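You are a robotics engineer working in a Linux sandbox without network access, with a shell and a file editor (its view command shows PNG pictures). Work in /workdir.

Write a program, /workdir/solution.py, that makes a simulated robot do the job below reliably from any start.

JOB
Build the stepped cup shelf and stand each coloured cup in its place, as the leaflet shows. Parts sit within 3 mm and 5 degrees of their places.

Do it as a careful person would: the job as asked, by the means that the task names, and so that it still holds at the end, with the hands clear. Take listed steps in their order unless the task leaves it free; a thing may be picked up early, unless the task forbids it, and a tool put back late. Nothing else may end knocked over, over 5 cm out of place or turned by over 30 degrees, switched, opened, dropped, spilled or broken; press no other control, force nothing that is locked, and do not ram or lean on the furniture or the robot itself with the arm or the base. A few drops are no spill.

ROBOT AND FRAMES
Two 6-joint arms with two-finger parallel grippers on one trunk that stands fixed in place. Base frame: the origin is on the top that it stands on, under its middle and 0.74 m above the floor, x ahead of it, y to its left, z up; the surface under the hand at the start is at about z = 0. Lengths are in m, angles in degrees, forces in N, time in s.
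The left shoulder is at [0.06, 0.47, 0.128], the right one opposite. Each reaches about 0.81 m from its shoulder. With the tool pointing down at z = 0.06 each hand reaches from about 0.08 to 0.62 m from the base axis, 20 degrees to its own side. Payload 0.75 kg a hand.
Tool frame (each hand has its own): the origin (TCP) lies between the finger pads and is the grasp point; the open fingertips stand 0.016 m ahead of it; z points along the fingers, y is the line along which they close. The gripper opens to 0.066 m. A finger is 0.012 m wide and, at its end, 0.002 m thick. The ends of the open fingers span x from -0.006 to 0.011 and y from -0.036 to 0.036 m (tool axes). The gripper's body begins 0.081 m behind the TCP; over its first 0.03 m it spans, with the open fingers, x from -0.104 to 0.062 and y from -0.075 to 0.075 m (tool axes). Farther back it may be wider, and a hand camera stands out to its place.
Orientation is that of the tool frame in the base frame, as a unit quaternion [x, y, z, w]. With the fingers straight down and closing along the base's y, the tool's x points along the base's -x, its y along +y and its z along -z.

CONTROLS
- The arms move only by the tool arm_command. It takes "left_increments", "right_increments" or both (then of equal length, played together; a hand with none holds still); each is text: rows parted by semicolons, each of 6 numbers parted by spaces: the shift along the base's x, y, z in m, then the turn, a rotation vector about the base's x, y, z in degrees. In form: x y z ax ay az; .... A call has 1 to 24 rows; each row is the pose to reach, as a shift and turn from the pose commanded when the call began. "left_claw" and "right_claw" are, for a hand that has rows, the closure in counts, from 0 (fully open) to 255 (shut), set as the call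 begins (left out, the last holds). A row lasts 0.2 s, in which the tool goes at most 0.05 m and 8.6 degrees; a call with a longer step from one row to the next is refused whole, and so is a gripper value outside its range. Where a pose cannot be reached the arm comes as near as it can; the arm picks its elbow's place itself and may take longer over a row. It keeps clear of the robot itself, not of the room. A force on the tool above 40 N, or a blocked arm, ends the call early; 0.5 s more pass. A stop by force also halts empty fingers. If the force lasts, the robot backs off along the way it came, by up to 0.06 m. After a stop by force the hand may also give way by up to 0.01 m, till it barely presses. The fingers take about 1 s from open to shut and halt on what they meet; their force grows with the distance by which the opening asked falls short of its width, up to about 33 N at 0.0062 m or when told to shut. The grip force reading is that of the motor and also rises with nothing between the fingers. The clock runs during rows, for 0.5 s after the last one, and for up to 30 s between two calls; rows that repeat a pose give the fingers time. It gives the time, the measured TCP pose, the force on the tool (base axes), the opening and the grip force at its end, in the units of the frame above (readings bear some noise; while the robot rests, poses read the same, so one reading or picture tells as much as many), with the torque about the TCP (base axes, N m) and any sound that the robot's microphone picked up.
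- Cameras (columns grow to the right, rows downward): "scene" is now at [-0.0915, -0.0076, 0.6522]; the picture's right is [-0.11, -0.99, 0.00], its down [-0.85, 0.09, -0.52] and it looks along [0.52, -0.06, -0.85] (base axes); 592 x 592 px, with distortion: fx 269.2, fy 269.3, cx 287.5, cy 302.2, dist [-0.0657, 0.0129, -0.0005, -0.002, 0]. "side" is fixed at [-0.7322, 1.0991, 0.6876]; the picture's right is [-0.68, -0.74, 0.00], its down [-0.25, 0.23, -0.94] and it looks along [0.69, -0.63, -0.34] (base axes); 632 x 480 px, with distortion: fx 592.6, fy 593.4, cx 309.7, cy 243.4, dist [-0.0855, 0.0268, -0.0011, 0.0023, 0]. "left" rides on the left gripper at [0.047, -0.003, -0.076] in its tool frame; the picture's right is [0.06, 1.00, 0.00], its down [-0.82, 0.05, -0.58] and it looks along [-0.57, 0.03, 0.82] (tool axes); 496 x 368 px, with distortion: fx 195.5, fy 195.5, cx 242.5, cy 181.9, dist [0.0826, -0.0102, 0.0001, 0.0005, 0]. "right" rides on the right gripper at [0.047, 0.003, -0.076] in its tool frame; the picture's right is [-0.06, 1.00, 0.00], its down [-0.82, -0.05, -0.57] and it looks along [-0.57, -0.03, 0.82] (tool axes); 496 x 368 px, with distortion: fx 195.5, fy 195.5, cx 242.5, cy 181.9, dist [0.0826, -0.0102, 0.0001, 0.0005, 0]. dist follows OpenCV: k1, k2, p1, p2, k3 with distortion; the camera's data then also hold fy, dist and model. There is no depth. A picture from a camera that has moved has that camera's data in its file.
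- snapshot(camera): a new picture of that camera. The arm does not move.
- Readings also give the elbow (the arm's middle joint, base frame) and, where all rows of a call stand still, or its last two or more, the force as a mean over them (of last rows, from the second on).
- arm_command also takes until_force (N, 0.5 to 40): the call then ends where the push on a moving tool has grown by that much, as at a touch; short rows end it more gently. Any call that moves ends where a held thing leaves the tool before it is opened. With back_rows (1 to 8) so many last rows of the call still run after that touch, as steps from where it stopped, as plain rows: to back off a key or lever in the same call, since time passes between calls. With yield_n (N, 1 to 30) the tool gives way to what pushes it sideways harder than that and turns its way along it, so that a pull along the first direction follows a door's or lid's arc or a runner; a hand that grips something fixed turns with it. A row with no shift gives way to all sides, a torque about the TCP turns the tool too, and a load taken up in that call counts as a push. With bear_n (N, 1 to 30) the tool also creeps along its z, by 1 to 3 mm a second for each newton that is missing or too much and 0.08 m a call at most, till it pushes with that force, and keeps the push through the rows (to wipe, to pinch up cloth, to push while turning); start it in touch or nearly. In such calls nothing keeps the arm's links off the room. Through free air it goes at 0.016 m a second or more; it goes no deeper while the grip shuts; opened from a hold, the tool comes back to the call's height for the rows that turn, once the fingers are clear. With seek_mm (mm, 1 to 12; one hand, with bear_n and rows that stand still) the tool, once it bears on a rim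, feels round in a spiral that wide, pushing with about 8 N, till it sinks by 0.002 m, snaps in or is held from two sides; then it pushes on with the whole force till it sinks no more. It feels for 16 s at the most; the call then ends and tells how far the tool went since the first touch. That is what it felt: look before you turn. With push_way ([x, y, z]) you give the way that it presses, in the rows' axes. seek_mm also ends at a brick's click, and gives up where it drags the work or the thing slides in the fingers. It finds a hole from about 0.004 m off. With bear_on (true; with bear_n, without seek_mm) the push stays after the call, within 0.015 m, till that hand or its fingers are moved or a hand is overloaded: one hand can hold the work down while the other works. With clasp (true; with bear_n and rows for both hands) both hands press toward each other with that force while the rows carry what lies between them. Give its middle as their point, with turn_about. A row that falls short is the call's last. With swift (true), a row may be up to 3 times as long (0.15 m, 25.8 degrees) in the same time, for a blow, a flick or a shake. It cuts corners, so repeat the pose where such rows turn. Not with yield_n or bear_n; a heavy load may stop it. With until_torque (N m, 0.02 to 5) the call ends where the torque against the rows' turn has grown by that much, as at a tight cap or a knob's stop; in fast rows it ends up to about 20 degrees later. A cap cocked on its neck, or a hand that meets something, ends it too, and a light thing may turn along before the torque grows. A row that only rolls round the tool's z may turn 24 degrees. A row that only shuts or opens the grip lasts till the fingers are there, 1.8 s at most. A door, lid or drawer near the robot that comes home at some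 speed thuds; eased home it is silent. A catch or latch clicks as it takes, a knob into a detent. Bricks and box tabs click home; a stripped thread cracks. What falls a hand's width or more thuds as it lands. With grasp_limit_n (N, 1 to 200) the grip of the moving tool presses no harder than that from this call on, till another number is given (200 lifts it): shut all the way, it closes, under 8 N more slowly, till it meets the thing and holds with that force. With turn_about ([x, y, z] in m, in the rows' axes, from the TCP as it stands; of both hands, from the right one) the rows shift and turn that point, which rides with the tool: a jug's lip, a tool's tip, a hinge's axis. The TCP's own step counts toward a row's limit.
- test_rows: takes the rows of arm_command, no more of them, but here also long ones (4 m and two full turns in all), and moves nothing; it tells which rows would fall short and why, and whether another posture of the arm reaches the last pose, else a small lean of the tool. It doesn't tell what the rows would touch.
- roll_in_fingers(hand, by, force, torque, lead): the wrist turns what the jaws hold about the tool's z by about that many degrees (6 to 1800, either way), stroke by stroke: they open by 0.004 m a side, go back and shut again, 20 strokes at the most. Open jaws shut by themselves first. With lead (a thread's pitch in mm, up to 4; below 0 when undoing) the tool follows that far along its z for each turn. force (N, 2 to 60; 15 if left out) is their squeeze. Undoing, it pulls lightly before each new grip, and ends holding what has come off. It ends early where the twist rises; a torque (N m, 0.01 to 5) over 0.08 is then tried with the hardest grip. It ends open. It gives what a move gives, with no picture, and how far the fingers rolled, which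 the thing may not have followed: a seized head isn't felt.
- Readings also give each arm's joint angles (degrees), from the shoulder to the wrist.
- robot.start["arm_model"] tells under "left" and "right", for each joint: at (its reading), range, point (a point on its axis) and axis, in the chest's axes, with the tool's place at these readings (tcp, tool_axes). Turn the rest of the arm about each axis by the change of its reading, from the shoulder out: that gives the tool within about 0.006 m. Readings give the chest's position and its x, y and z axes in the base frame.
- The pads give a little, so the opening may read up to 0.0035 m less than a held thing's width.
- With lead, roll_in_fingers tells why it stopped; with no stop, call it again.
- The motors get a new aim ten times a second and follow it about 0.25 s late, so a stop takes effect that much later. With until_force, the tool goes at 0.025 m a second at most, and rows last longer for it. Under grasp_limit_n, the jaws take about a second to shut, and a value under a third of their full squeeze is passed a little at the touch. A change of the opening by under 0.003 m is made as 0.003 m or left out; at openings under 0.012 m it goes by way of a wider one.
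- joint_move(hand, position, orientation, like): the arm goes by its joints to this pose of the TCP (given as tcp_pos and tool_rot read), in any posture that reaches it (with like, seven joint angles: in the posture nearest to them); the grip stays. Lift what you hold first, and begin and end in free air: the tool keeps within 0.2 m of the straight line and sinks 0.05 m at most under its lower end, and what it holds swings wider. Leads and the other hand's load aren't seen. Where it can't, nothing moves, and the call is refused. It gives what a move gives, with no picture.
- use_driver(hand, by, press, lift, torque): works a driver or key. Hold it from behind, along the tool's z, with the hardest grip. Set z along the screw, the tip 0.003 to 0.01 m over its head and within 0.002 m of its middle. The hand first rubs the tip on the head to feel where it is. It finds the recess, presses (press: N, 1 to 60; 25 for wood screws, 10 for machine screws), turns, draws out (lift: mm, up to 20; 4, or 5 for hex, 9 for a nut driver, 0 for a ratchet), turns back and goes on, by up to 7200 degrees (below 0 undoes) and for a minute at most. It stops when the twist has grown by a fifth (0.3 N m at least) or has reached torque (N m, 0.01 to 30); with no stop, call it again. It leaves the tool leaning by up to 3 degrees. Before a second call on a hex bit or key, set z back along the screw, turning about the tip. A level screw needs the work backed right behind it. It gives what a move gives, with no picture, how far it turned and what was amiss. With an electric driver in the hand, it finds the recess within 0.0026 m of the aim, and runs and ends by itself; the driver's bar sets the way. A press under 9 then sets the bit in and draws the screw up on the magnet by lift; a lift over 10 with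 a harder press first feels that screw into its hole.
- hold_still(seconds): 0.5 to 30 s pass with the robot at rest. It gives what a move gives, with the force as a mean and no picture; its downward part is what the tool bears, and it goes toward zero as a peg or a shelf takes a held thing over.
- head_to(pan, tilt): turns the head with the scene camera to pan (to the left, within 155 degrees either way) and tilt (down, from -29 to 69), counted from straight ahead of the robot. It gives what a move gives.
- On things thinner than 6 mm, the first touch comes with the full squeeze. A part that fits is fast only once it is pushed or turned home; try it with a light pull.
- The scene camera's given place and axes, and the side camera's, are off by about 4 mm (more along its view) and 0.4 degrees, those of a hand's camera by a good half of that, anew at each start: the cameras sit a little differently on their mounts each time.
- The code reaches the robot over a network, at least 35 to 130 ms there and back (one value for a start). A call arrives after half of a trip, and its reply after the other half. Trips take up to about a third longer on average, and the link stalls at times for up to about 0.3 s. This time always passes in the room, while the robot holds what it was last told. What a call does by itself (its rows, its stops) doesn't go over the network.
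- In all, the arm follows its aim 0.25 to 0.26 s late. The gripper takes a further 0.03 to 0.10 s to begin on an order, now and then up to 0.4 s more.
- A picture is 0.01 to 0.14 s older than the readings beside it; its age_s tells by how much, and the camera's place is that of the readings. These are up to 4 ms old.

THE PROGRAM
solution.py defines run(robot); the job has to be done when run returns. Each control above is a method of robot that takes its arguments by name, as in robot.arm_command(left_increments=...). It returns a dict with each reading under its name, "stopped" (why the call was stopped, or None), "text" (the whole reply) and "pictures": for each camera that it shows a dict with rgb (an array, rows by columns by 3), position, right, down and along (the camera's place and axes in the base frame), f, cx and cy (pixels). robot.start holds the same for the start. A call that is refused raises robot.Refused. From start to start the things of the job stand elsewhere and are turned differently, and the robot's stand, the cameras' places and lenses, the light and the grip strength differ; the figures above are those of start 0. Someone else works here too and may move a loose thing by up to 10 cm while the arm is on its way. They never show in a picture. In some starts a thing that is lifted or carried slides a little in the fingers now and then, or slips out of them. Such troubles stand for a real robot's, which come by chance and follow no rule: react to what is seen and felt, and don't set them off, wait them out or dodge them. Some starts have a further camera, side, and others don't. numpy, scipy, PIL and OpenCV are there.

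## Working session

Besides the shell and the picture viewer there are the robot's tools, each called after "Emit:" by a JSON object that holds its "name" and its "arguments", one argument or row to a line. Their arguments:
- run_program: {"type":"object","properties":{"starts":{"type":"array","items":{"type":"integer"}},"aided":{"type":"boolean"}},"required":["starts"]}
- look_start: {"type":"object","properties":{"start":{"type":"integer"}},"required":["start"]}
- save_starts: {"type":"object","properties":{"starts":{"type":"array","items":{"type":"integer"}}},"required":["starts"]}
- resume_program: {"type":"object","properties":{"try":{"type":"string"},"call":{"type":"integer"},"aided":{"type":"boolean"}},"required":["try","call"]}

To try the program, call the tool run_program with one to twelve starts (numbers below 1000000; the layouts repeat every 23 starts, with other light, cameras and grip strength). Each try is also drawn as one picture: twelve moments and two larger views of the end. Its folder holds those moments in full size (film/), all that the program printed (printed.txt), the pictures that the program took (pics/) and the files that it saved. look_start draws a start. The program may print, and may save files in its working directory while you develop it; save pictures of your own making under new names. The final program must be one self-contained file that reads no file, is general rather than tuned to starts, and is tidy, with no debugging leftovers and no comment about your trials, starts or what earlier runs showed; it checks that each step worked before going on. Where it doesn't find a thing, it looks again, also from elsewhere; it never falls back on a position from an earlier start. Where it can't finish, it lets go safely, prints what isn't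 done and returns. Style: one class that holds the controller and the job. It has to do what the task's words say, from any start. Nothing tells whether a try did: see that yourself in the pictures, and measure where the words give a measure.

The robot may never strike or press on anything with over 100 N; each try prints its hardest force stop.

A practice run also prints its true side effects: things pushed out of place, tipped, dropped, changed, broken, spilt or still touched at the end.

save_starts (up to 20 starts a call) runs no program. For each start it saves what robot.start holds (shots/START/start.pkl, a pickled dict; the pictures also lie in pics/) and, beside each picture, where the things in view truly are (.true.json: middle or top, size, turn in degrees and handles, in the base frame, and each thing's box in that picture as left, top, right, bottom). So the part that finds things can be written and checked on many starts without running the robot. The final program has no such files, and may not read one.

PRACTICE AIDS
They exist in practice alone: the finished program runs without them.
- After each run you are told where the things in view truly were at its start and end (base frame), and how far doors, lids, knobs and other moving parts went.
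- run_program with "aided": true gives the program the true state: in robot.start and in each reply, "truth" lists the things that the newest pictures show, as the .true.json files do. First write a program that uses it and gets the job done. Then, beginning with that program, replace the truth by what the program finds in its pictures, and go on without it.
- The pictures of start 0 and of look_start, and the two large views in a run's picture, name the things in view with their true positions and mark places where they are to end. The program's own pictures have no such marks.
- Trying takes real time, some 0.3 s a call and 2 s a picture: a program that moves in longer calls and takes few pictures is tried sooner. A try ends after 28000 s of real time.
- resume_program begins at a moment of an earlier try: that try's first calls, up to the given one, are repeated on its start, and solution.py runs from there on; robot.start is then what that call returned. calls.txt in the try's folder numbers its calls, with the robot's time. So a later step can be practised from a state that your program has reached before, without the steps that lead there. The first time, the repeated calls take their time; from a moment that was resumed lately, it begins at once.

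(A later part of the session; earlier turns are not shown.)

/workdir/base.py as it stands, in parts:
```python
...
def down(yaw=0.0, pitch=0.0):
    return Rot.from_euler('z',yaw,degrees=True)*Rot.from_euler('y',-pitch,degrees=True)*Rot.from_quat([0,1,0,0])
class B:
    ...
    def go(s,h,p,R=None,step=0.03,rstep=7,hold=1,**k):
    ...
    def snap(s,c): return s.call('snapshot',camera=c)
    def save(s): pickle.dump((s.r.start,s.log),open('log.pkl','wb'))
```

```bash
cd /workdir; ls -R runs/004_start0 | head -80; head -c 5000 runs/004_start0/printed.txt
```

```text
runs/004_start0:
calls.txt
film
film.png
log.pkl
pics
printed.txt
solution.py

runs/004_start0/film:
00_0s.png
01_2s.png
02_9s.png
03_9s.png
04_9s.png
05_14s.png
06_20s.png
07_26s.png
08_33s.png
09_33s.png
10_40s.png
11_41s.png

runs/004_start0/pics:
000_left.json
000_left.png
000_right.json
000_right.png
000_scene.json
000_scene.png
000_side.json
000_side.png
002_scene.json
002_scene.png
004_right.json
004_right.png
006_right.json
006_right.png
009_right.json
009_right.png
010_scene.json
010_scene.png
011_side.json
011_side.png
013_right.json
013_right.png
039_left.json
039_left.png
041_left.json
041_left.png
043_left.json
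043_left.png
046_left.json
046_left.png
048_left.json
048_left.png
right t 2.4 cmd [ 0.3  -0.45  0.25] err [2.  0.9 3.5] [0.34 0.   0.11] F [3.8, 1.4, 3.1] w 0.0659 None []
t: 2.4
left_tcp_pos: [0.382, 0.637, 0.2029]
left_tool_rot: [-0.002, 1.0, -0.006, -0.011]
left_contact_force: [-1.3, 0.3, -0.2]
left_wrist_torque: [0.05, -0.04, 0.01]
left_width: 0.0659
left_grasp_force: 0.1
left_joint angles: [-27.5, 1.8, 0.0, 92.7, 0.0, 87.0, -27.3]
left_elbow: [0.121, 0.502, 0.426]
right_tcp_pos: [0.302, -0.4491, 0.2535]
right_tool_rot: [-0.001, 1.0, 0.003, 0.0]
right_contact_force: [3.8, 1.4, 3.1]
right_wrist_torque: [-0.05, 0.03, -0.08]
right_width: 0.0659
right_grasp_force: 0.1
right_joint angles: [4.7, -21.8, 0.0, 107.2, 0.3, 94.7, 4.5]
right_elbow: [0.004, -0.475, 0.429]
right joints allow a turn about the tool's z of: [170.0, -180.0]
chest position: [0.0, 0.0, 0.1277]
chest axes: [[1.0, 0.0, 0.0], [0.0, 1.0, 0.0], [0.0, 0.0, 1.0]]
head pan, tilt: [-6.3, 58.6]
dict_keys(['stopped', 'text', 't', 'left_tcp_pos', 'left_tool_rot', 'left_contact_force', 'left_wrist_torque', 'left_width', 'left_grasp_force', 'left_joint angles', 'left_elbow', 'right_tcp_pos', 'right_tool_rot', 'right_contact_force', 'right_wrist_torque', 'right_width', 'right_grasp_force', 'right_joint angles', 'right_elbow', "right joints allow a turn about the tool's z of", 'chest position', 'chest axes', 'head pan, tilt', 'truth', 'pictures'])
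taken
dict_keys(['stopped', 'text', 'taken', 'truth', 'pictures'])
right t 5.7 cmd [ 0.35 -0.1   0.25] err [ 1.5 -0.6 -1.7] [-0.34  0.    0.23] F [-5.8, -8.0, -3.9] w 0.0659 None []
right t 7.1 cmd [ 0.38 -0.05  0.2 ] err [ 2.1 -2.  -2. ] [-0.34  0.11  0.  ] F [-7.1, -9.4, -4.3] w 0.0659 None []
right t 8.6 cmd [ 0.38 -0.05  0.2 ] err [  1.8   0.1 -11.9] [-1.    0.66  0.4 ] F [6.4, 8.1, 1.6] w 0.0659 None []
right t 10.2 cmd [ 0.33 -0.05  0.15] err [-2.8  1.2  3.6] [ 0.46 -0.8   0.  ] F [0.0, 1.2, 2.6] w 0.0659 None []
right t 11.2 cmd [ 0.331 -0.05   0.15 ] err [-3.8  1.   1.1] [ 0.11 -0.46  0.  ] F [-1.4, -0.4, 1.6] w 0.0659 None []
right t 12.2 cmd [ 0.332 -0.05   0.15 ] err [-4.4  0.7  0.6] [ 0.11 -0.46  0.  ] F [-2.3, -2.1, 0.7] w 0.0659 None []
right t 13.2 cmd [ 0.333 -0.05   0.15 ] err [-4.4  0.2 -2.4] [-0.34 -0.34  0.  ] F [-5.2, -6.2, -2.0] w 0.0659 None []
right t 14.2 cmd [ 0.334 -0.05   0.15 ] err [-4.8  0.1 -2.9] [-0.34 -0.23  0.  ] F [-5.5, -7.9, -2.2] w 0.0659 None []
right t 15.2 cmd [ 0.335 -0.05   0.15 ] err [-3.7  0.1 -2.3] [-0.34 -0.23  0.  ] F [-5.7, -7.2, -2.1] w 0.0659 None []
right t 16.1 cmd [ 0.336 -0.05   0.15 ] err [-3.7 -0.8 -2. ] [-0.34 -0.23  0.  ] F [-4.8, -8.5, -1.9] w 0.0659 None []
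right t 17.1 cmd [ 0.335 -0.05   0.15 ] err [-2.2 -0.7 -1.7] [-0.34 -0.23  0.  ] F [-2.9, -4.9, -1.1] w 0.0659 None []
right t 18.1 cmd [ 0.334 -0.05   0.15 ] err [-0.8 -0.2 -1.7] [-0.23 -0.34  0.  ] F [0.8, 0.8, 1.0] w 0.0659 None []
right t 19.1 cmd [ 0.333 -0.05   0.15 ] err [ 0.2 -0.2 -1.8] [-0.23 -0.34  0.  ] F [0.4, 0.5, 0.9] w 0.0659 None []
right t 20.1 cmd [ 0.332 -0.05   0.15 ] err [ 1.2 -0.3 -1.9] [-0.23 -0.34  0.  ] F [1.8, 3.5, 1.8] w 0.0659 None []
right t 21.0 cmd [ 0.331 -0.05   0.15 ] err [ 1.8 -1.1 -3.8] [-0.46 -0.23  0.  ] F [3.6, 5.0, 2.1] w 0.0659 None []
right t 22.0 cmd [ 0.33 -0.05  0.15] err [ 1.9 -2.1 -6.8] [-0.69  0.    0.  ] F [5.5, 6.3, 0.9] w 0.0659 None []
right t 23.0 cmd [ 0.33  -0.05   0.151] err [ 1.8 -2.1 -7.8] [-0.69  0.    0.  ] F [2.8, 3.6, -0.5] w 0.0659 None []
right t 24.0 cmd [ 0.33  -0.05   0.152] err [ 1.2 -2.7 -8.7] [-0.92  0.11  0.  ] F [1.0, 0.2, -0.7] w 0.0659 None []
right t 24.9 cmd [ 0.33  -0.05   0.153] err [ 1.2 -2.7 -9.6] [-0.8   0.11  0.  ] F [0.9, 0.4, -1.0] w 0.0659 None []
right t 25.9 cmd [ 0.33  -0.05   0.154] err [  0.6  -3.9 -10.1] [-1.15  0.34  0.  ] F [-1.3, -2.5, -3.3] w 0.0659 None []
right t 26.9 cmd [ 0.33  -0.05   0.153] err [ 0.6 -3.7 -8.8] [-1.03  0.34  0.  ] F [-0.3, -1.4, -2.2] w 0.0659 None []
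right t 27.9 cmd [ 0.33  -0.05   0.152] err [ 0.9 -3.  -7.6] [-1.03  0.23  0.  ] F [2.0, 1.3, -1.1] w 0.0659 None []
right t 28.8 cmd [ 0.33  -0.05   0.151] err [ 1.  -2.7 -6.4] [-0.92  0.23  0.  ] F [1.0, -0.5, -1.4] w 0.0659 None []
right t 29.8 cmd [ 0.33 -0.05  0.15] err [ 1.4 -1.9 -5.3] [-0.69  0.    0.  ] F [0.6, 1.4, 1.4] w 0.0659 None []
left t 33.0 cmd [0.4  0.3  0.25] err [-0.9  4.7 -1.7] [0.8  0.23 0.  ] F [-5.1, 2.8, -3.2] w 0.0659 None []
left t 34.6 cmd [0.42 0.26 0.15] err [-1.   2.7  3.2] [ 0.46 -0.46 -0.11] F [1.8, -0.5, 2.1] w 0.0659 None []
left t 36.1 cmd [0.44 0.33 0.13] err [-1.1  0.  -4.2] [0.92 0.57 0.  ] F [6.1, -3.1, -0.7] w 0.0659 None []
left t 39.6 cmd [0.44 0.33 0.13] err [-2.   1.  -4.4] [-0.41  1.22  0.16] F [1.6, -1.0, -0.5] w 0.0659 None []
left t 41.0 cmd [0.42 0.39 0.11] err [ 0.5 -0.8 -3.2] [-0.57  0.73 -0.  ] F [6.6, -1.4, -0.1] w 0.0659 None []
left hand would fall short: row 1, 2, 3 (row 1: the arm is stretched; short by 0.226 m and 0.0 degrees; no clear posture reaches the last pose from here)
```

View /workdir/runs/004_start0/film.png

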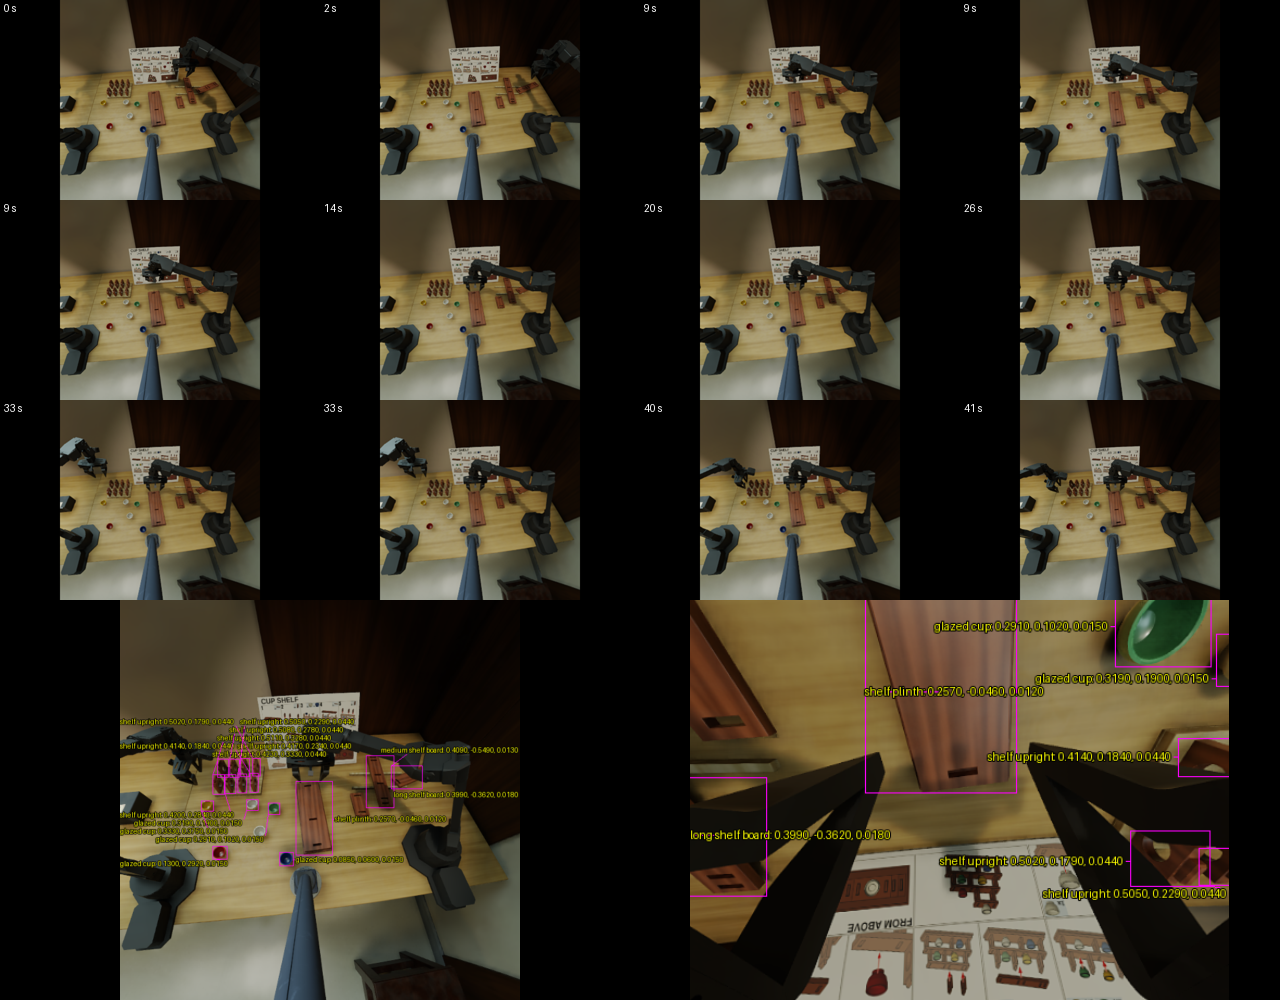

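```bash
cd /workdir; cat > mm.py <<'E'
import sys
from PIL import Image, ImageDraw
o,cols,s=sys.argv[1],int(sys.argv[2]),float(sys.argv[3]); F=sys.argv[4:]
I=[Image.open(f).convert('RGB') for f in F]; I=[i.resize((int(i.width*s),int(i.height*s)),Image.BICUBIC) for i in I]
w=max(i.width for i in I);h=max(i.height for i in I)
M=Image.new('RGB',(w*cols,h*((len(I)+cols-1)//cols)))
for k,i in enumerate(I):
    ImageDraw.Draw(i).text((4,4),F[k].split('/')[-1],fill=(255,255,0)); M.paste(i,((k%cols)*w,(k//cols)*h))
M.save(o)
E
cd runs/004_start0/pics; python3 /workdir/mm.py /workdir/v/a.png 2 1.7 009_right.png 041_left.png 043_left.png 048_left.png
```

```text
(no output)
```

View /workdir/v/a.png

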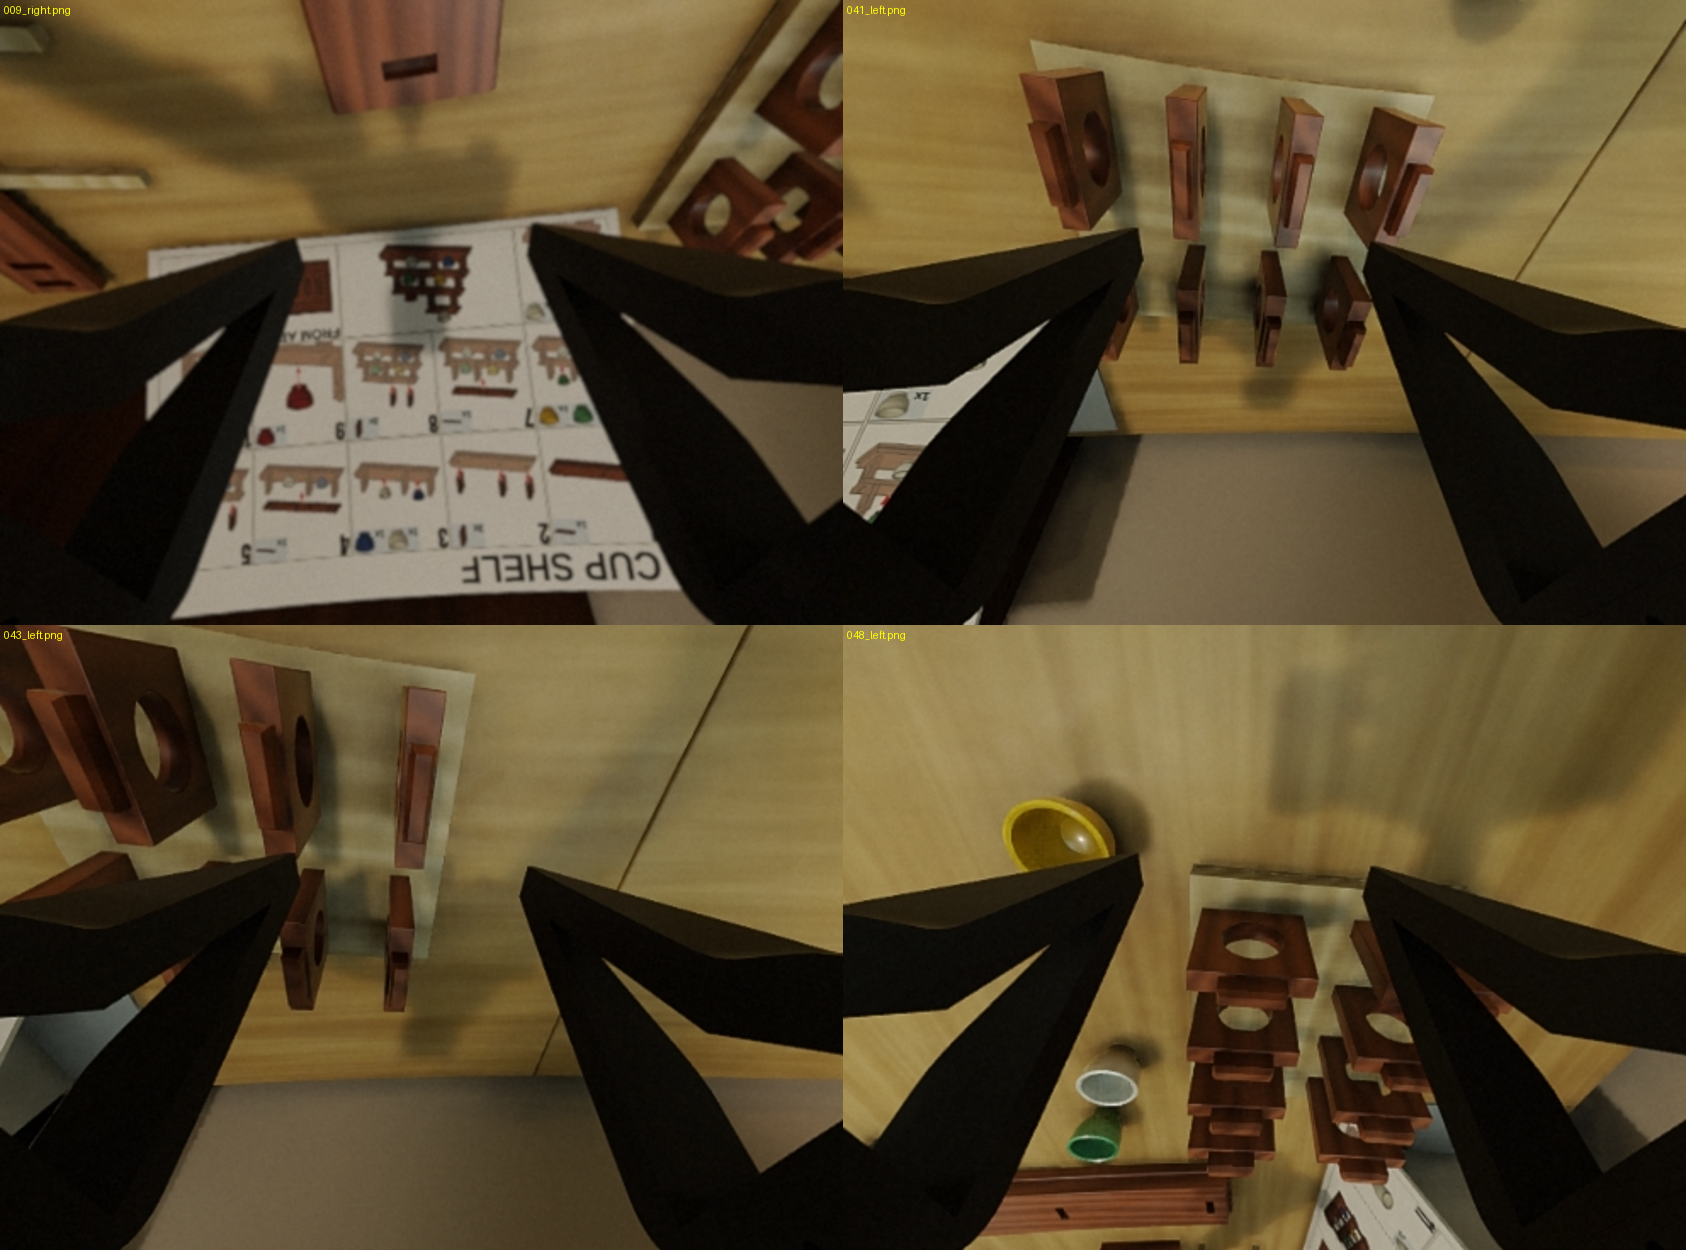

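```bash
cd /workdir; cat > geo.py <<'E'
import numpy as np, cv2, pickle, json
from scipy.spatial.transform import Rotation as Rot
np.set_printoptions(precision=4, suppress=True, linewidth=160)
class Cam:
    def __init__(s,p):
        s.rgb=p.get('rgb'); s.K=np.array([[p['f'],0,p['cx']],[0,p['fy'],p['cy']],[0,0,1.]]); s.d=np.array(p['dist'],float)
        R=np.array([p['right'],p['down'],p['along']]).T; u,_,v=np.linalg.svd(R); s.R=u@v; s.t=np.array(p['position'],float)
    def rays(s,uv):
        n=cv2.undistortPointsIter(np.array(uv,float).reshape(-1,1,2),s.K,s.d,None,None,(3,30,1e-9)).reshape(-1,2)
        return np.c_[n,np.ones(len(n))]@s.R.T
    def plane(s,uv,z):
        r=s.rays(uv); return s.t+r*((z-s.t[2])/r[:,2])[:,None]
    def proj(s,P):
        c=(np.array(P,float).reshape(-1,3)-s.t)@s.R
        return cv2.projectPoints(c,np.zeros(3),np.zeros(3),s.K,s.d)[0].reshape(-1,2)
def tri(obs):
    A=np.zeros((3,3));b=np.zeros(3)
    for c,uv in obs:
        r=c.rays([uv])[0]; r/=np.linalg.norm(r); M=np.eye(3)-np.outer(r,r); A+=M; b+=M@c.t
    return np.linalg.solve(A,b)
def start(s): return pickle.load(open(f'/workdir/shots/{s}/start.pkl','rb'))
def loadpic(f):
    p=json.load(open(f[:-4]+'.json')); p['rgb']=cv2.imread(f)[:,:,::-1].copy(); return p
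E
python3 -c "
from geo import *
d=start(0); a=Cam(d['pictures']['scene']); b=Cam(d['pictures']['side'])
print(tri([(a,(110+980/4,120+67/4)),(b,(180+765/5,140+106/5))]))
print(tri([(a,(110+960/4,120+483/4)),(b,(180+915/5,140+528/5))]))
print(a.plane([(110+443/4,120+522/4),(110+960/4,120+483/4)],0.003))
print(a.plane([(110+372/4,120+96/4),(110+980/4,120+67/4)],0.24))
print(a.plane([(276,416),(252,416),(298,416)],0.04))
"
```

```text
[ 0.6604 -0.2827  0.2666]
[ 0.5143 -0.2834  0.0041]
[[ 0.5205  0.1408  0.003 ]
 [ 0.5172 -0.2836  0.003 ]]
[[ 0.7234  0.1495  0.24  ]
 [ 0.7161 -0.3022  0.24  ]]
[[-0.0003  0.0068  0.04  ]
 [ 0.0052  0.0579  0.04  ]
 [-0.0055 -0.0399  0.04  ]]
```

```bash
cd /workdir; python3 -c "
from geo import *
for s in range(40):
    d=start(s); o='%2d '%s
    for c in ('left','right','scene'):
        p=d['pictures'][c]; g=p['rgb'].astype(float).mean(2)
        gr=np.hypot(cv2.Sobel(g,-1,1,0),cv2.Sobel(g,-1,0,1))
        nz=np.median(np.abs(g-cv2.GaussianBlur(g,(0,0),1.5)))
        o+='| %s f %.0f k1 %.2f sh %.2f nz %.2f m %3.0f '%(c[0],p['f'],p['dist'][0],np.percentile(gr,99.5)/np.percentile(g,90),nz,np.percentile(g,90))
        if c!='scene':
            R=Rot.from_quat(d[c+'_tool_rot']); o+=str((R.inv().apply(p['position']-d[c+'_tcp_pos'])*1000).round())
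    print(o, d['pictures']['scene']['position'].round(2), 'side' in d['pictures'])
"
```

```text
 0 | l f 196 k1 0.08 sh 2.99 nz 0.83 m 116 [ 47.  -3. -76.]| r f 196 k1 0.08 sh 2.34 nz 1.05 m 145 [ 47.   3. -76.]| s f 269 k1 -0.07 sh 3.01 nz 0.73 m 146  [-0.09 -0.01  0.65] True
 1 | l f 196 k1 0.08 sh 3.06 nz 1.44 m 123 [ 46.  -4. -76.]| r f 196 k1 0.08 sh 4.06 nz 1.16 m 107 [ 47.   2. -76.]| s f 297 k1 -0.07 sh 2.85 nz 1.27 m 136  [-0.09 -0.01  0.65] True
 2 | l f 196 k1 0.08 sh 3.35 nz 0.75 m 129 [ 46.  -3. -76.]| r f 196 k1 0.08 sh 3.11 nz 0.70 m 131 [ 47.   2. -77.]| s f 299 k1 -0.07 sh 3.41 nz 1.28 m 126  [-0.1  -0.02  0.65] True
 3 | l f 196 k1 0.08 sh 2.82 nz 1.08 m 136 [ 48.  -2. -76.]| r f 196 k1 0.08 sh 3.60 nz 1.15 m 139 [ 47.   3. -76.]| s f 253 k1 -0.07 sh 2.98 nz 0.71 m 145  [-0.1  -0.01  0.64] True
 4 | l f 196 k1 0.08 sh 2.20 nz 1.25 m 133 [ 46.  -4. -76.]| r f 196 k1 0.08 sh 4.05 nz 1.75 m 129 [ 47.   2. -77.]| s f 258 k1 -0.07 sh 2.41 nz 0.98 m 144  [-0.1  -0.01  0.64] True
 5 | l f 196 k1 0.08 sh 2.49 nz 1.81 m 115 [ 46.  -3. -76.]| r f 196 k1 0.08 sh 3.27 nz 1.48 m 127 [ 47.   2. -76.]| s f 288 k1 -0.07 sh 3.18 nz 1.55 m 116  [-0.1  -0.    0.65] True
 6 | l f 196 k1 0.08 sh 3.41 nz 1.25 m 111 [ 47.  -2. -76.]| r f 196 k1 0.08 sh 2.63 nz 1.20 m 119 [ 47.   3. -77.]| s f 325 k1 -0.07 sh 2.81 nz 0.82 m 122  [-0.1  -0.01  0.65] True
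 7 | l f 196 k1 0.08 sh 2.82 nz 1.03 m 125 [ 46.  -2. -76.]| r f 196 k1 0.08 sh 2.91 nz 1.22 m 156 [ 47.   2. -77.]| s f 255 k1 -0.07 sh 3.05 nz 0.79 m 138  [-0.1  -0.    0.65] True
 8 | l f 196 k1 0.08 sh 3.44 nz 1.13 m 138 [ 47.  -2. -76.]| r f 196 k1 0.08 sh 2.95 nz 1.52 m 158 [ 47.   2. -76.]| s f 306 k1 -0.07 sh 3.25 nz 0.99 m 139  [-0.1  -0.01  0.64] True
 9 | l f 196 k1 0.08 sh 2.82 nz 1.32 m 117 [ 48.  -3. -76.]| r f 196 k1 0.08 sh 2.83 nz 0.71 m 143 [ 47.   4. -76.]| s f 336 k1 -0.07 sh 3.17 nz 0.91 m 136  [-0.1  -0.01  0.64] True
10 | l f 196 k1 0.08 sh 2.48 nz 0.58 m 111 [ 47.  -2. -76.]| r f 196 k1 0.08 sh 3.24 nz 1.20 m 120 [ 46.   3. -76.]| s f 343 k1 -0.07 sh 2.93 nz 1.32 m 116  [-0.1  -0.02  0.65] True
11 | l f 196 k1 0.08 sh 3.32 nz 1.13 m 139 [ 48.  -3. -76.]| r f 196 k1 0.08 sh 2.29 nz 1.33 m 148 [ 47.   4. -77.]| s f 280 k1 -0.07 sh 2.43 nz 1.67 m 148  [-0.1   0.    0.65] True
12 | l f 196 k1 0.08 sh 2.46 nz 0.71 m 114 [ 48.  -3. -76.]| r f 196 k1 0.08 sh 2.27 nz 0.72 m 137 [ 47.   4. -76.]| s f 287 k1 -0.07 sh 2.67 nz 0.86 m 109  [-0.1  -0.02  0.65] True
13 | l f 196 k1 0.08 sh 3.11 nz 1.83 m 137 [ 47.  -2. -75.]| r f 196 k1 0.08 sh 2.46 nz 1.25 m 136 [ 46.   3. -76.]| s f 270 k1 -0.07 sh 2.35 nz 0.64 m 131  [-0.09  0.01  0.65] True
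14 | l f 196 k1 0.08 sh 2.77 nz 0.95 m 114 [ 48.  -4. -76.]| r f 196 k1 0.08 sh 2.92 nz 0.77 m 133 [ 48.   3. -77.]| s f 263 k1 -0.07 sh 3.01 nz 0.88 m 121  [-0.09 -0.    0.66] True
15 | l f 196 k1 0.08 sh 3.99 nz 0.88 m 119 [ 47.  -2. -75.]| r f 196 k1 0.08 sh 2.00 nz 0.88 m 149 [ 47.   3. -76.]| s f 255 k1 -0.07 sh 2.95 nz 0.65 m 123  [-0.09  0.01  0.65] True
16 | l f 196 k1 0.08 sh 3.82 nz 1.78 m 110 [ 48.  -3. -76.]| r f 196 k1 0.08 sh 2.73 nz 1.23 m 133 [ 47.   3. -76.]| s f 263 k1 -0.07 sh 2.87 nz 1.34 m 130  [-0.1  -0.01  0.64] True
17 | l f 196 k1 0.08 sh 3.47 nz 1.85 m 132 [ 47.  -2. -76.]| r f 196 k1 0.08 sh 3.07 nz 1.06 m 134 [ 46.   3. -77.]| s f 326 k1 -0.07 sh 2.96 nz 1.07 m 119  [-0.09  0.    0.65] True
18 | l f 196 k1 0.08 sh 3.34 nz 1.73 m 102 [ 47.  -2. -76.]| r f 196 k1 0.08 sh 4.00 nz 0.91 m 129 [ 46.   3. -76.]| s f 294 k1 -0.07 sh 3.02 nz 0.87 m 129  [-0.09 -0.01  0.65] True
19 | l f 196 k1 0.08 sh 2.91 nz 0.79 m 121 [ 46.  -3. -76.]| r f 196 k1 0.08 sh 3.51 nz 1.36 m 124 [ 47.   2. -76.]| s f 270 k1 -0.07 sh 3.15 nz 1.51 m 145  [-0.09  0.01  0.65] True
20 | l f 196 k1 0.08 sh 2.31 nz 0.52 m  94 [ 46.  -3. -76.]| r f 196 k1 0.08 sh 3.42 nz 1.02 m 149 [ 47.   2. -76.]| s f 306 k1 -0.07 sh 3.08 nz 1.17 m 125  [-0.1  -0.    0.65] True
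21 | l f 196 k1 0.08 sh 3.87 nz 1.22 m 104 [ 46.  -2. -76.]| r f 196 k1 0.08 sh 2.46 nz 1.02 m 129 [ 47.   2. -77.]| s f 267 k1 -0.07 sh 2.82 nz 1.19 m 139  [-0.09  0.01  0.66] True
22 | l f 196 k1 0.08 sh 3.56 nz 0.79 m 132 [ 47.  -2. -76.]| r f 196 k1 0.08 sh 2.52 nz 1.09 m 144 [ 46.   2. -77.]| s f 274 k1 -0.07 sh 3.16 nz 1.04 m 124  [-0.09 -0.01  0.65] True
23 | l f 196 k1 0.08 sh 3.02 nz 1.66 m 145 [ 47.  -4. -76.]| r f 196 k1 0.08 sh 2.67 nz 0.73 m 167 [ 48.   3. -76.]| s f 332 k1 -0.07 sh 2.72 nz 1.19 m 140  [-0.09 -0.    0.65] True
24 | l f 196 k1 0.08 sh 2.85 nz 0.89 m 139 [ 46.  -3. -76.]| r f 196 k1 0.08 sh 3.51 nz 0.91 m 123 [ 47.   2. -77.]| s f 284 k1 -0.07 sh 2.47 nz 0.75 m 136  [-0.09 -0.01  0.66] True
25 | l f 196 k1 0.08 sh 2.78 nz 0.90 m 129 [ 47.  -3. -76.]| r f 196 k1 0.08 sh 2.45 nz 1.90 m 174 [ 47.   3. -76.]| s f 283 k1 -0.07 sh 3.27 nz 0.92 m 135  [-0.1  -0.02  0.65] True
26 | l f 196 k1 0.08 sh 2.92 nz 0.73 m 128 [ 46.  -3. -76.]| r f 196 k1 0.08 sh 3.49 nz 0.82 m 130 [ 47.   2. -76.]| s f 301 k1 -0.07 sh 2.80 nz 1.02 m 129  [-0.1  -0.01  0.64] True
27 | l f 196 k1 0.08 sh 2.01 nz 0.95 m 150 [ 48.  -2. -76.]| r f 196 k1 0.08 sh 3.04 nz 1.31 m 139 [ 46.   3. -77.]| s f 274 k1 -0.07 sh 2.63 nz 0.96 m 143  [-0.09 -0.01  0.66] True
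28 | l f 196 k1 0.08 sh 2.51 nz 1.57 m 114 [ 48.  -3. -76.]| r f 196 k1 0.08 sh 2.59 nz 0.77 m 131 [ 47.   4. -76.]| s f 323 k1 -0.07 sh 2.94 nz 1.30 m 138  [-0.09  0.    0.65] True
29 | l f 196 k1 0.08 sh 3.00 nz 1.65 m 126 [ 48.  -3. -76.]| r f 196 k1 0.08 sh 2.44 nz 1.88 m 162 [ 47.   3. -76.]| s f 316 k1 -0.07 sh 2.87 nz 1.28 m 135  [-0.1  -0.01  0.65] True
30 | l f 196 k1 0.08 sh 3.74 nz 1.74 m 126 [ 47.  -4. -76.]| r f 196 k1 0.08 sh 2.89 nz 1.26 m 142 [ 48.   3. -76.]| s f 295 k1 -0.07 sh 2.85 nz 0.96 m 131  [-0.1  -0.01  0.65] True
31 | l f 196 k1 0.08 sh 3.02 nz 1.08 m 130 [ 47.  -2. -76.]| r f 196 k1 0.08 sh 3.20 nz 0.82 m 152 [ 46.   3. -77.]| s f 331 k1 -0.07 sh 2.92 nz 1.60 m 123  [-0.09 -0.01  0.65] True
32 | l f 196 k1 0.08 sh 2.41 nz 1.34 m 122 [ 46.  -3. -76.]| r f 196 k1 0.08 sh 2.84 nz 1.34 m 142 [ 47.   2. -76.]| s f 254 k1 -0.07 sh 2.87 nz 0.77 m 143  [-0.1  -0.01  0.65] True
33 | l f 196 k1 0.08 sh 2.94 nz 1.84 m 140 [ 47.  -3. -76.]| r f 196 k1 0.08 sh 3.66 nz 1.17 m 150 [ 48.   3. -76.]| s f 273 k1 -0.07 sh 3.28 nz 1.35 m 137  [-0.1  -0.02  0.64] True
34 | l f 196 k1 0.08 sh 3.14 nz 0.72 m 118 [ 48.  -3. -76.]| r f 196 k1 0.08 sh 2.74 nz 0.77 m 148 [ 47.   3. -77.]| s f 254 k1 -0.07 sh 2.95 nz 1.23 m 137  [-0.09 -0.    0.65] True
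35 | l f 196 k1 0.08 sh 2.52 nz 0.59 m 116 [ 47.  -4. -76.]| r f 196 k1 0.08 sh 3.46 nz 1.07 m 137 [ 48.   3. -77.]| s f 334 k1 -0.07 sh 2.72 nz 0.78 m 117  [-0.09 -0.02  0.66] True
36 | l f 196 k1 0.08 sh 2.44 nz 0.82 m 131 [ 47.  -2. -76.]| r f 196 k1 0.08 sh 3.12 nz 1.77 m 144 [ 46.   3. -77.]| s f 303 k1 -0.07 sh 3.27 nz 1.00 m 150  [-0.09  0.01  0.65] True
37 | l f 196 k1 0.08 sh 3.43 nz 1.42 m 117 [ 47.  -4. -76.]| r f 196 k1 0.08 sh 3.35 nz 1.53 m 122 [ 48.   3. -76.]| s f 283 k1 -0.07 sh 2.55 nz 0.71 m 129  [-0.1  -0.    0.65] True
38 | l f 196 k1 0.08 sh 2.80 nz 0.82 m 110 [ 48.  -2. -76.]| r f 196 k1 0.08 sh 3.05 nz 1.06 m 173 [ 47.   3. -76.]| s f 277 k1 -0.07 sh 2.52 nz 1.74 m 140  [-0.1   0.01  0.64] True
39 | l f 196 k1 0.08 sh 3.25 nz 0.82 m 125 [ 47.  -4. -76.]| r f 196 k1 0.08 sh 3.23 nz 1.07 m 125 [ 47.   3. -76.]| s f 289 k1 -0.07 sh 2.65 nz 1.46 m 145  [-0.1  -0.01  0.65] True
```

```bash
cd /workdir; python3 - <<'E'
from geo import *
for s in (0,18,1,26):
    d=start(s); a=Cam(d['pictures']['scene']); im=a.rgb.astype(float)
    # top-down view
    xs=np.linspace(0.8,-0.1,450); ys=np.linspace(0.7,-0.8,750); X,Y=np.meshgrid(xs,ys,indexing='ij')
    uv=a.proj(np.c_[X.ravel(),Y.ravel(),0*X.ravel()]).astype(np.float32).reshape(450,750,2)
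    o=cv2.remap(a.rgb,uv[...,0],uv[...,1],cv2.INTER_CUBIC)
    for x in np.arange(0,0.8,0.1): cv2.line(o,(0,int((0.8-x)*500)),(749,int((0.8-x)*500)),(0,255,255) if x==0 else (0,110,110),1)
    for y in np.arange(-7,7)/10: cv2.line(o,(int((0.7-y)*500),0),(int((0.7-y)*500),449),(0,255,255) if y==0 else (0,110,110),1)
    cv2.imwrite(f'v/t{s}.png',o[:,:,::-1])
E
python3 mm.py v/a.png 2 1 v/t0.png v/t18.png v/t1.png v/t26.png
```

```text
(no output)
```

View /workdir/v/a.png

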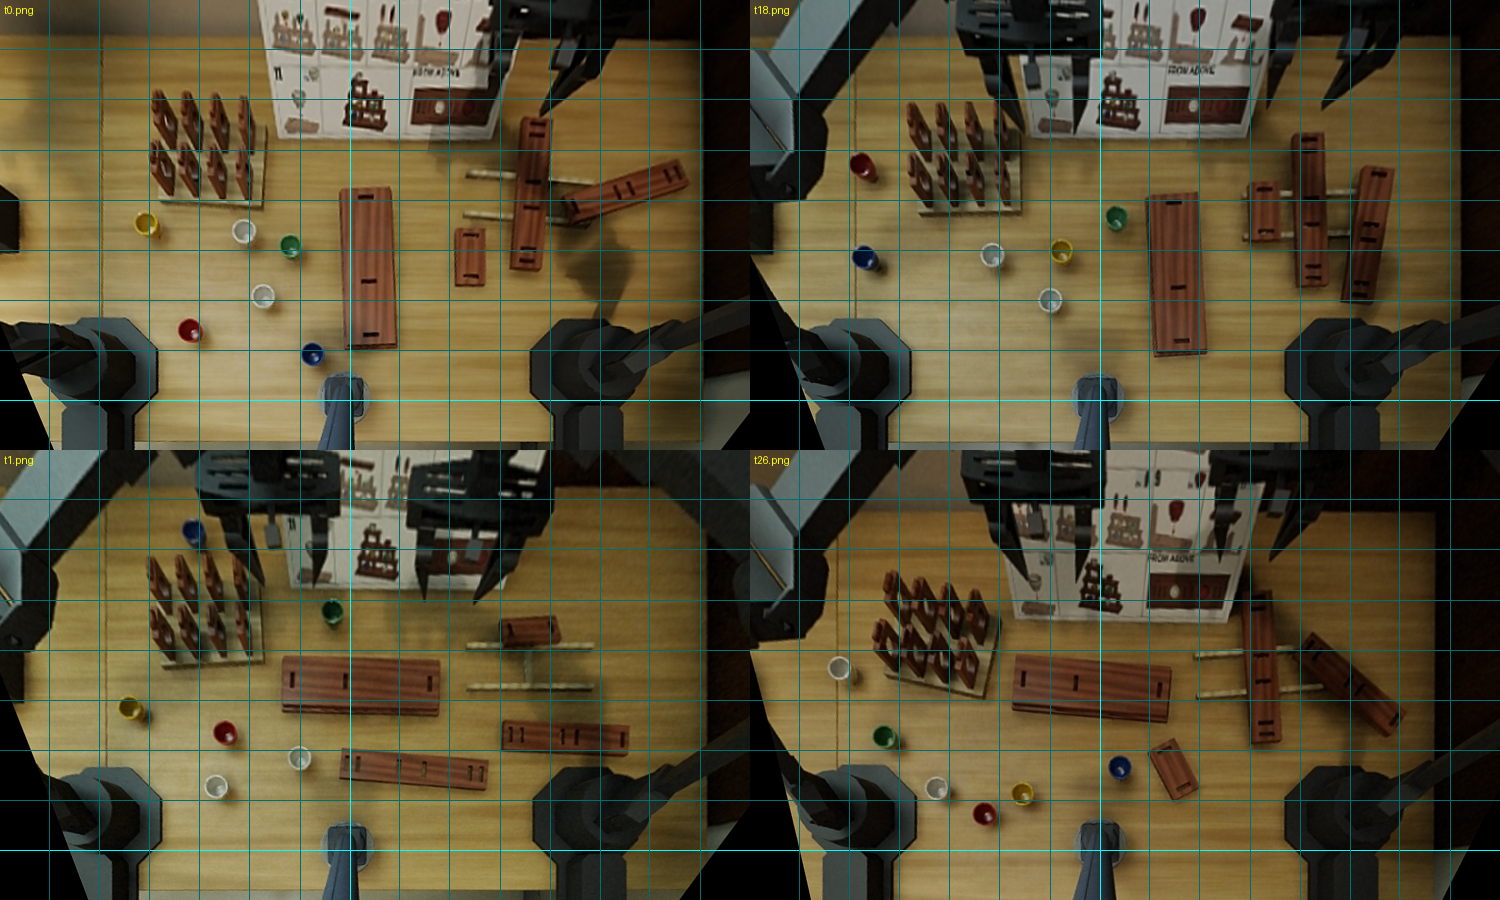

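```bash
cd /workdir; cat base.py > solution.py; cat >> solution.py <<'E'
def run(robot):
    b=B(robot)
    O=np.array([0.525,0.135,0.003]); U=np.array([0,-1.,0]); V=np.array([0.485,0,0.875]); N=np.array([-0.875,0,0.485])
    def view(h,u,v,yaw):
        R=down(yaw,58)
        p=O+U*u+V*v+N*0.042-R.apply([0.022,0,0])
        b.go(h,p,R); b.snap(h)
    b.go('left',[0.3,0.4,0.25],down(0))
    b.go('right',[0.42,-0.2,0.25],down(10,58))
    for u,v,y in [(0.37,0.22,0),(0.29,0.22,0),(0.21,0.22,12),(0.21,0.135,12),(0.29,0.135,0),(0.37,0.135,0),(0.35,0.055,0),(0.31,0.055,0),(0.175,0.06,18),(0.175,0.045,22)]:
        view('right',u,v,y)
    b.go('right',[0.42,-0.1,0.2],down(10,58))
    b.go('right',[0.33,-0.25,0.2],down(0,0))
    for p,y,t in [([0.36,-0.15,0.16],0,0),([0.25,-0.15,0.2],0,-20),([0.25,-0.15,0.1],0,0),([0.2,-0.15,0.08],0,0),([0.16,-0.15,0.06],0,0),([0.25,-0.15,0.15],90,0),([0.25,-0.1,0.06],90,0),([0.25,-0.2,0.06],-90,0),
                  ([0.38,-0.33,0.08],0,0),([0.38,-0.4,0.16],90,-20),([0.38,-0.40,0.08],0,0),([0.28,-0.40,0.08],0,0),([0.34,-0.52,0.08],0,0),([0.34,-0.5,0.16],90,-20)]:
        b.go('right',p,down(y,t)); b.snap('right')
    b.go('right',[0.3,-0.5,0.25],down(0,0)); b.snap('scene')
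    b.go('left',[0.42,0.1,0.25],down(-10,58))
    for u,v,y in [(0.05,0.22,0),(0.13,0.22,-10),(0.21,0.22,-22),(0.13,0.135,-10),(0.05,0.135,0),(0.16,0.06,-15)]:
        view('left',u,v,y)
    b.go('left',[0.42,0.05,0.25],down(-15,58))
    b.go('left',[0.35,0.25,0.2],down(0,0))
    for p,y,t in [([0.41,0.33,0.13],0,0),([0.40,0.39,0.11],-90,0),([0.40,0.33,0.12],-90,0),([0.40,0.17,0.12],90,0),([0.31,0.21,0.08],0,0),([0.31,0.08,0.08],0,0),([0.22,0.1,0.08],-60,0)]:
        b.go('left',p,down(y,t)); b.snap('left')
    b.save()
E
```

```text
(no output)
```

Emit:
{"name": "run_program", "arguments": {
  "starts": [18],
  "aided": true
}}

```text
start 18: the program ran to its end; ended at 104 s after 85 calls; force stops 0; side effects: none; picture: runs/005_start18/film.png
truly, at the start (base frame, m): shelf plinth middle [0.245, -0.153, 0.012], turned 3.0 degrees; shelf upright middle [0.401, 0.324, 0.044], turned -89.0 degrees; shelf upright middle [0.402, 0.274, 0.044], turned -89.0 degrees; shelf upright middle [0.403, 0.224, 0.044], turned -89.0 degrees; glazed cup middle [0.27, 0.442, 0.015], turned 124.0 degrees; glazed cup middle [0.188, 0.09, 0.015], turned 133.0 degrees; long shelf board middle [0.365, -0.408, 0.018], turned 2.0 degrees; shelf upright middle [0.404, 0.174, 0.044], turned -89.0 degrees; shelf upright middle [0.489, 0.326, 0.044], turned -89.0 degrees; shelf upright middle [0.49, 0.276, 0.044], turned -89.0 degrees; glazed cup middle [0.281, 0.069, 0.015], turned -30.0 degrees; glazed cup middle [0.345, -0.036, 0.015], turned -116.0 degrees; medium shelf board middle [0.314, -0.518, 0.017], turned -6.0 degrees; shelf upright middle [0.491, 0.226, 0.044], turned -89.0 degrees; shelf upright middle [0.491, 0.176, 0.044], turned -89.0 degrees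; glazed cup middle [0.446, 0.448, 0.015], turned -45.0 degrees
truly, at the end (base frame, m): shelf plinth middle [0.245, -0.153, 0.012], turned 3.0 degrees; shelf upright middle [0.401, 0.324, 0.044], turned -89.0 degrees; shelf upright middle [0.402, 0.274, 0.044], turned -89.0 degrees; shelf upright middle [0.403, 0.224, 0.044], turned -89.0 degrees; glazed cup middle [0.27, 0.442, 0.015], turned 124.0 degrees; glazed cup middle [0.188, 0.09, 0.015], turned 133.0 degrees; long shelf board middle [0.365, -0.408, 0.018], turned 2.0 degrees; shelf upright middle [0.404, 0.174, 0.044], turned -89.0 degrees; shelf upright middle [0.489, 0.326, 0.044], turned -89.0 degrees; shelf upright middle [0.49, 0.276, 0.044], turned -89.0 degrees; glazed cup middle [0.281, 0.069, 0.015], turned -30.0 degrees; glazed cup middle [0.345, -0.036, 0.015], turned -116.0 degrees; medium shelf board middle [0.314, -0.518, 0.017], turned -6.0 degrees; shelf upright middle [0.491, 0.226, 0.044], turned -89.0 degrees; shelf upright middle [0.491, 0.176, 0.044], turned -89.0 degrees; glazed cup middle [0.446, 0.448, 0.015], turned -45.0 degrees
-1.1 -1.2 -3.7] [ 0.78  1.99 -0.84] F [3.7, 0.1, -1.1] w 0.066 None []
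right t 54.9 cmd [ 0.38 -0.4   0.08] err [-1.7  0.9 -0.2] [0.34 0.46 0.57] F [5.2, 1.7, -0.2] w 0.066 None []
right t 56.5 cmd [ 0.28 -0.4   0.08] err [-0.7 -3.7  2.4] [ 0.46 -0.11 -0.23] F [4.7, 1.0, -0.4] w 0.066 None []
right t 58.4 cmd [ 0.34 -0.52  0.08] err [-4.   2.5  2.8] [0.69 0.11 0.11] F [-4.2, 1.1, -1.2] w 0.066 None []
right t 62.0 cmd [ 0.34 -0.5   0.16] err [-4.3 -1.5 -2.4] [ 1.2   2.56 -0.86] F [0.6, -0.6, -3.4] w 0.066 None []
right t 65.6 cmd [ 0.3  -0.5   0.25] err [-0.6  1.8 -1.7] [0.69 1.03 0.69] F [0.5, 1.4, -2.7] w 0.066 None []
left t 68.7 cmd [0.42 0.1  0.25] err [-1.8  2.3 -2.7] [ 0.55  0.55 -0.62] F [-2.9, 5.8, -2.0] w 0.066 None []
left t 70.8 cmd [0.6066 0.085  0.2345] err [-0.7082  1.5    -3.8271] [ 0.34  0.36 -0.86] F [-8.4, 8.8, -2.3] w 0.066 None []
left t 72.3 cmd [0.6064 0.003  0.2345] err [ 0.1689 19.6244 -3.9271] [0.01 0.6  1.32] F [-2.2, 3.6, 0.7] w 0.066 None []
left t 73.3 cmd [ 0.6058 -0.0794  0.2345] err [  0.9407 101.4672  -6.2271] [ 0.32  0.76 13.17] F [-2.2, 2.0, 0.6] w 0.066 None []
left t 75.1 cmd [0.5652 0.003  0.1602] err [  0.5939 100.4244 -11.1521] [ 1.07  1.14 12.76] F [6.8, -8.3, 0.4] w 0.066 None []
left t 76.5 cmd [0.5654 0.085  0.1602] err [-1.1832 97.     -8.1521] [ 0.6   0.95 12.4 ] F [7.0, -6.6, -1.2] w 0.066 None []
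left t 78.4 cmd [ 0.5286 -0.028   0.0945] err [ -2.611  106.5174  -2.5271] [ 0.39  0.31 12.96] F [-3.0, 5.3, 1.1] w 0.066 None []
left t 80.6 cmd [0.42 0.05 0.25] err [ 4.9 98.7 -0.7] [ 0.2   0.08 13.01] F [3.9, -5.2, 0.8] w 0.066 None []
left t 83.2 cmd [0.35 0.25 0.2 ] err [-0.5 98.6  8.9] [10.45 -0.69  7.46] F [-0.2, -0.3, 1.4] w 0.066 None []
left t 84.9 cmd [0.41 0.33 0.13] err [ 0.  98.8 10.3] [10.22 -0.46  7.35] F [1.5, -0.3, 2.3] w 0.066 None []
left t 88.3 cmd [0.4  0.39 0.11] err [-0.5 97.8  5.4] [-0.81 -8.93  7.22] F [6.1, 0.0, 0.7] w 0.066 None []
left t 89.8 cmd [0.4  0.33 0.12] err [ -5.9 103.1   0.8] [-0.57 -8.36  7.46] F [-0.7, 2.1, -3.3] w 0.066 None []
left t 96.4 cmd [0.4  0.17 0.12] err [ -1.2 104.2   4.1] [ 1.79 11.21  7.47] F [-5.7, 3.5, -0.5] w 0.066 None []
left t 99.8 cmd [0.31 0.21 0.08] err [  0.1 101.7   7. ] [11.37  0.23  7.81] F [4.8, -3.3, -0.3] w 0.066 None []
left t 101.6 cmd [0.31 0.08 0.08] err [ -3.6 104.9   6.1] [11.37 -0.23  7.24] F [-1.8, 3.7, -0.2] w 0.066 None []
left t 104.3 cmd [0.22 0.1  0.08] err [  0.6 101.4   4.8] [ 5.75 -8.89  8.03] F [1.9, -5.0, -0.6] w 0.066 None []
```

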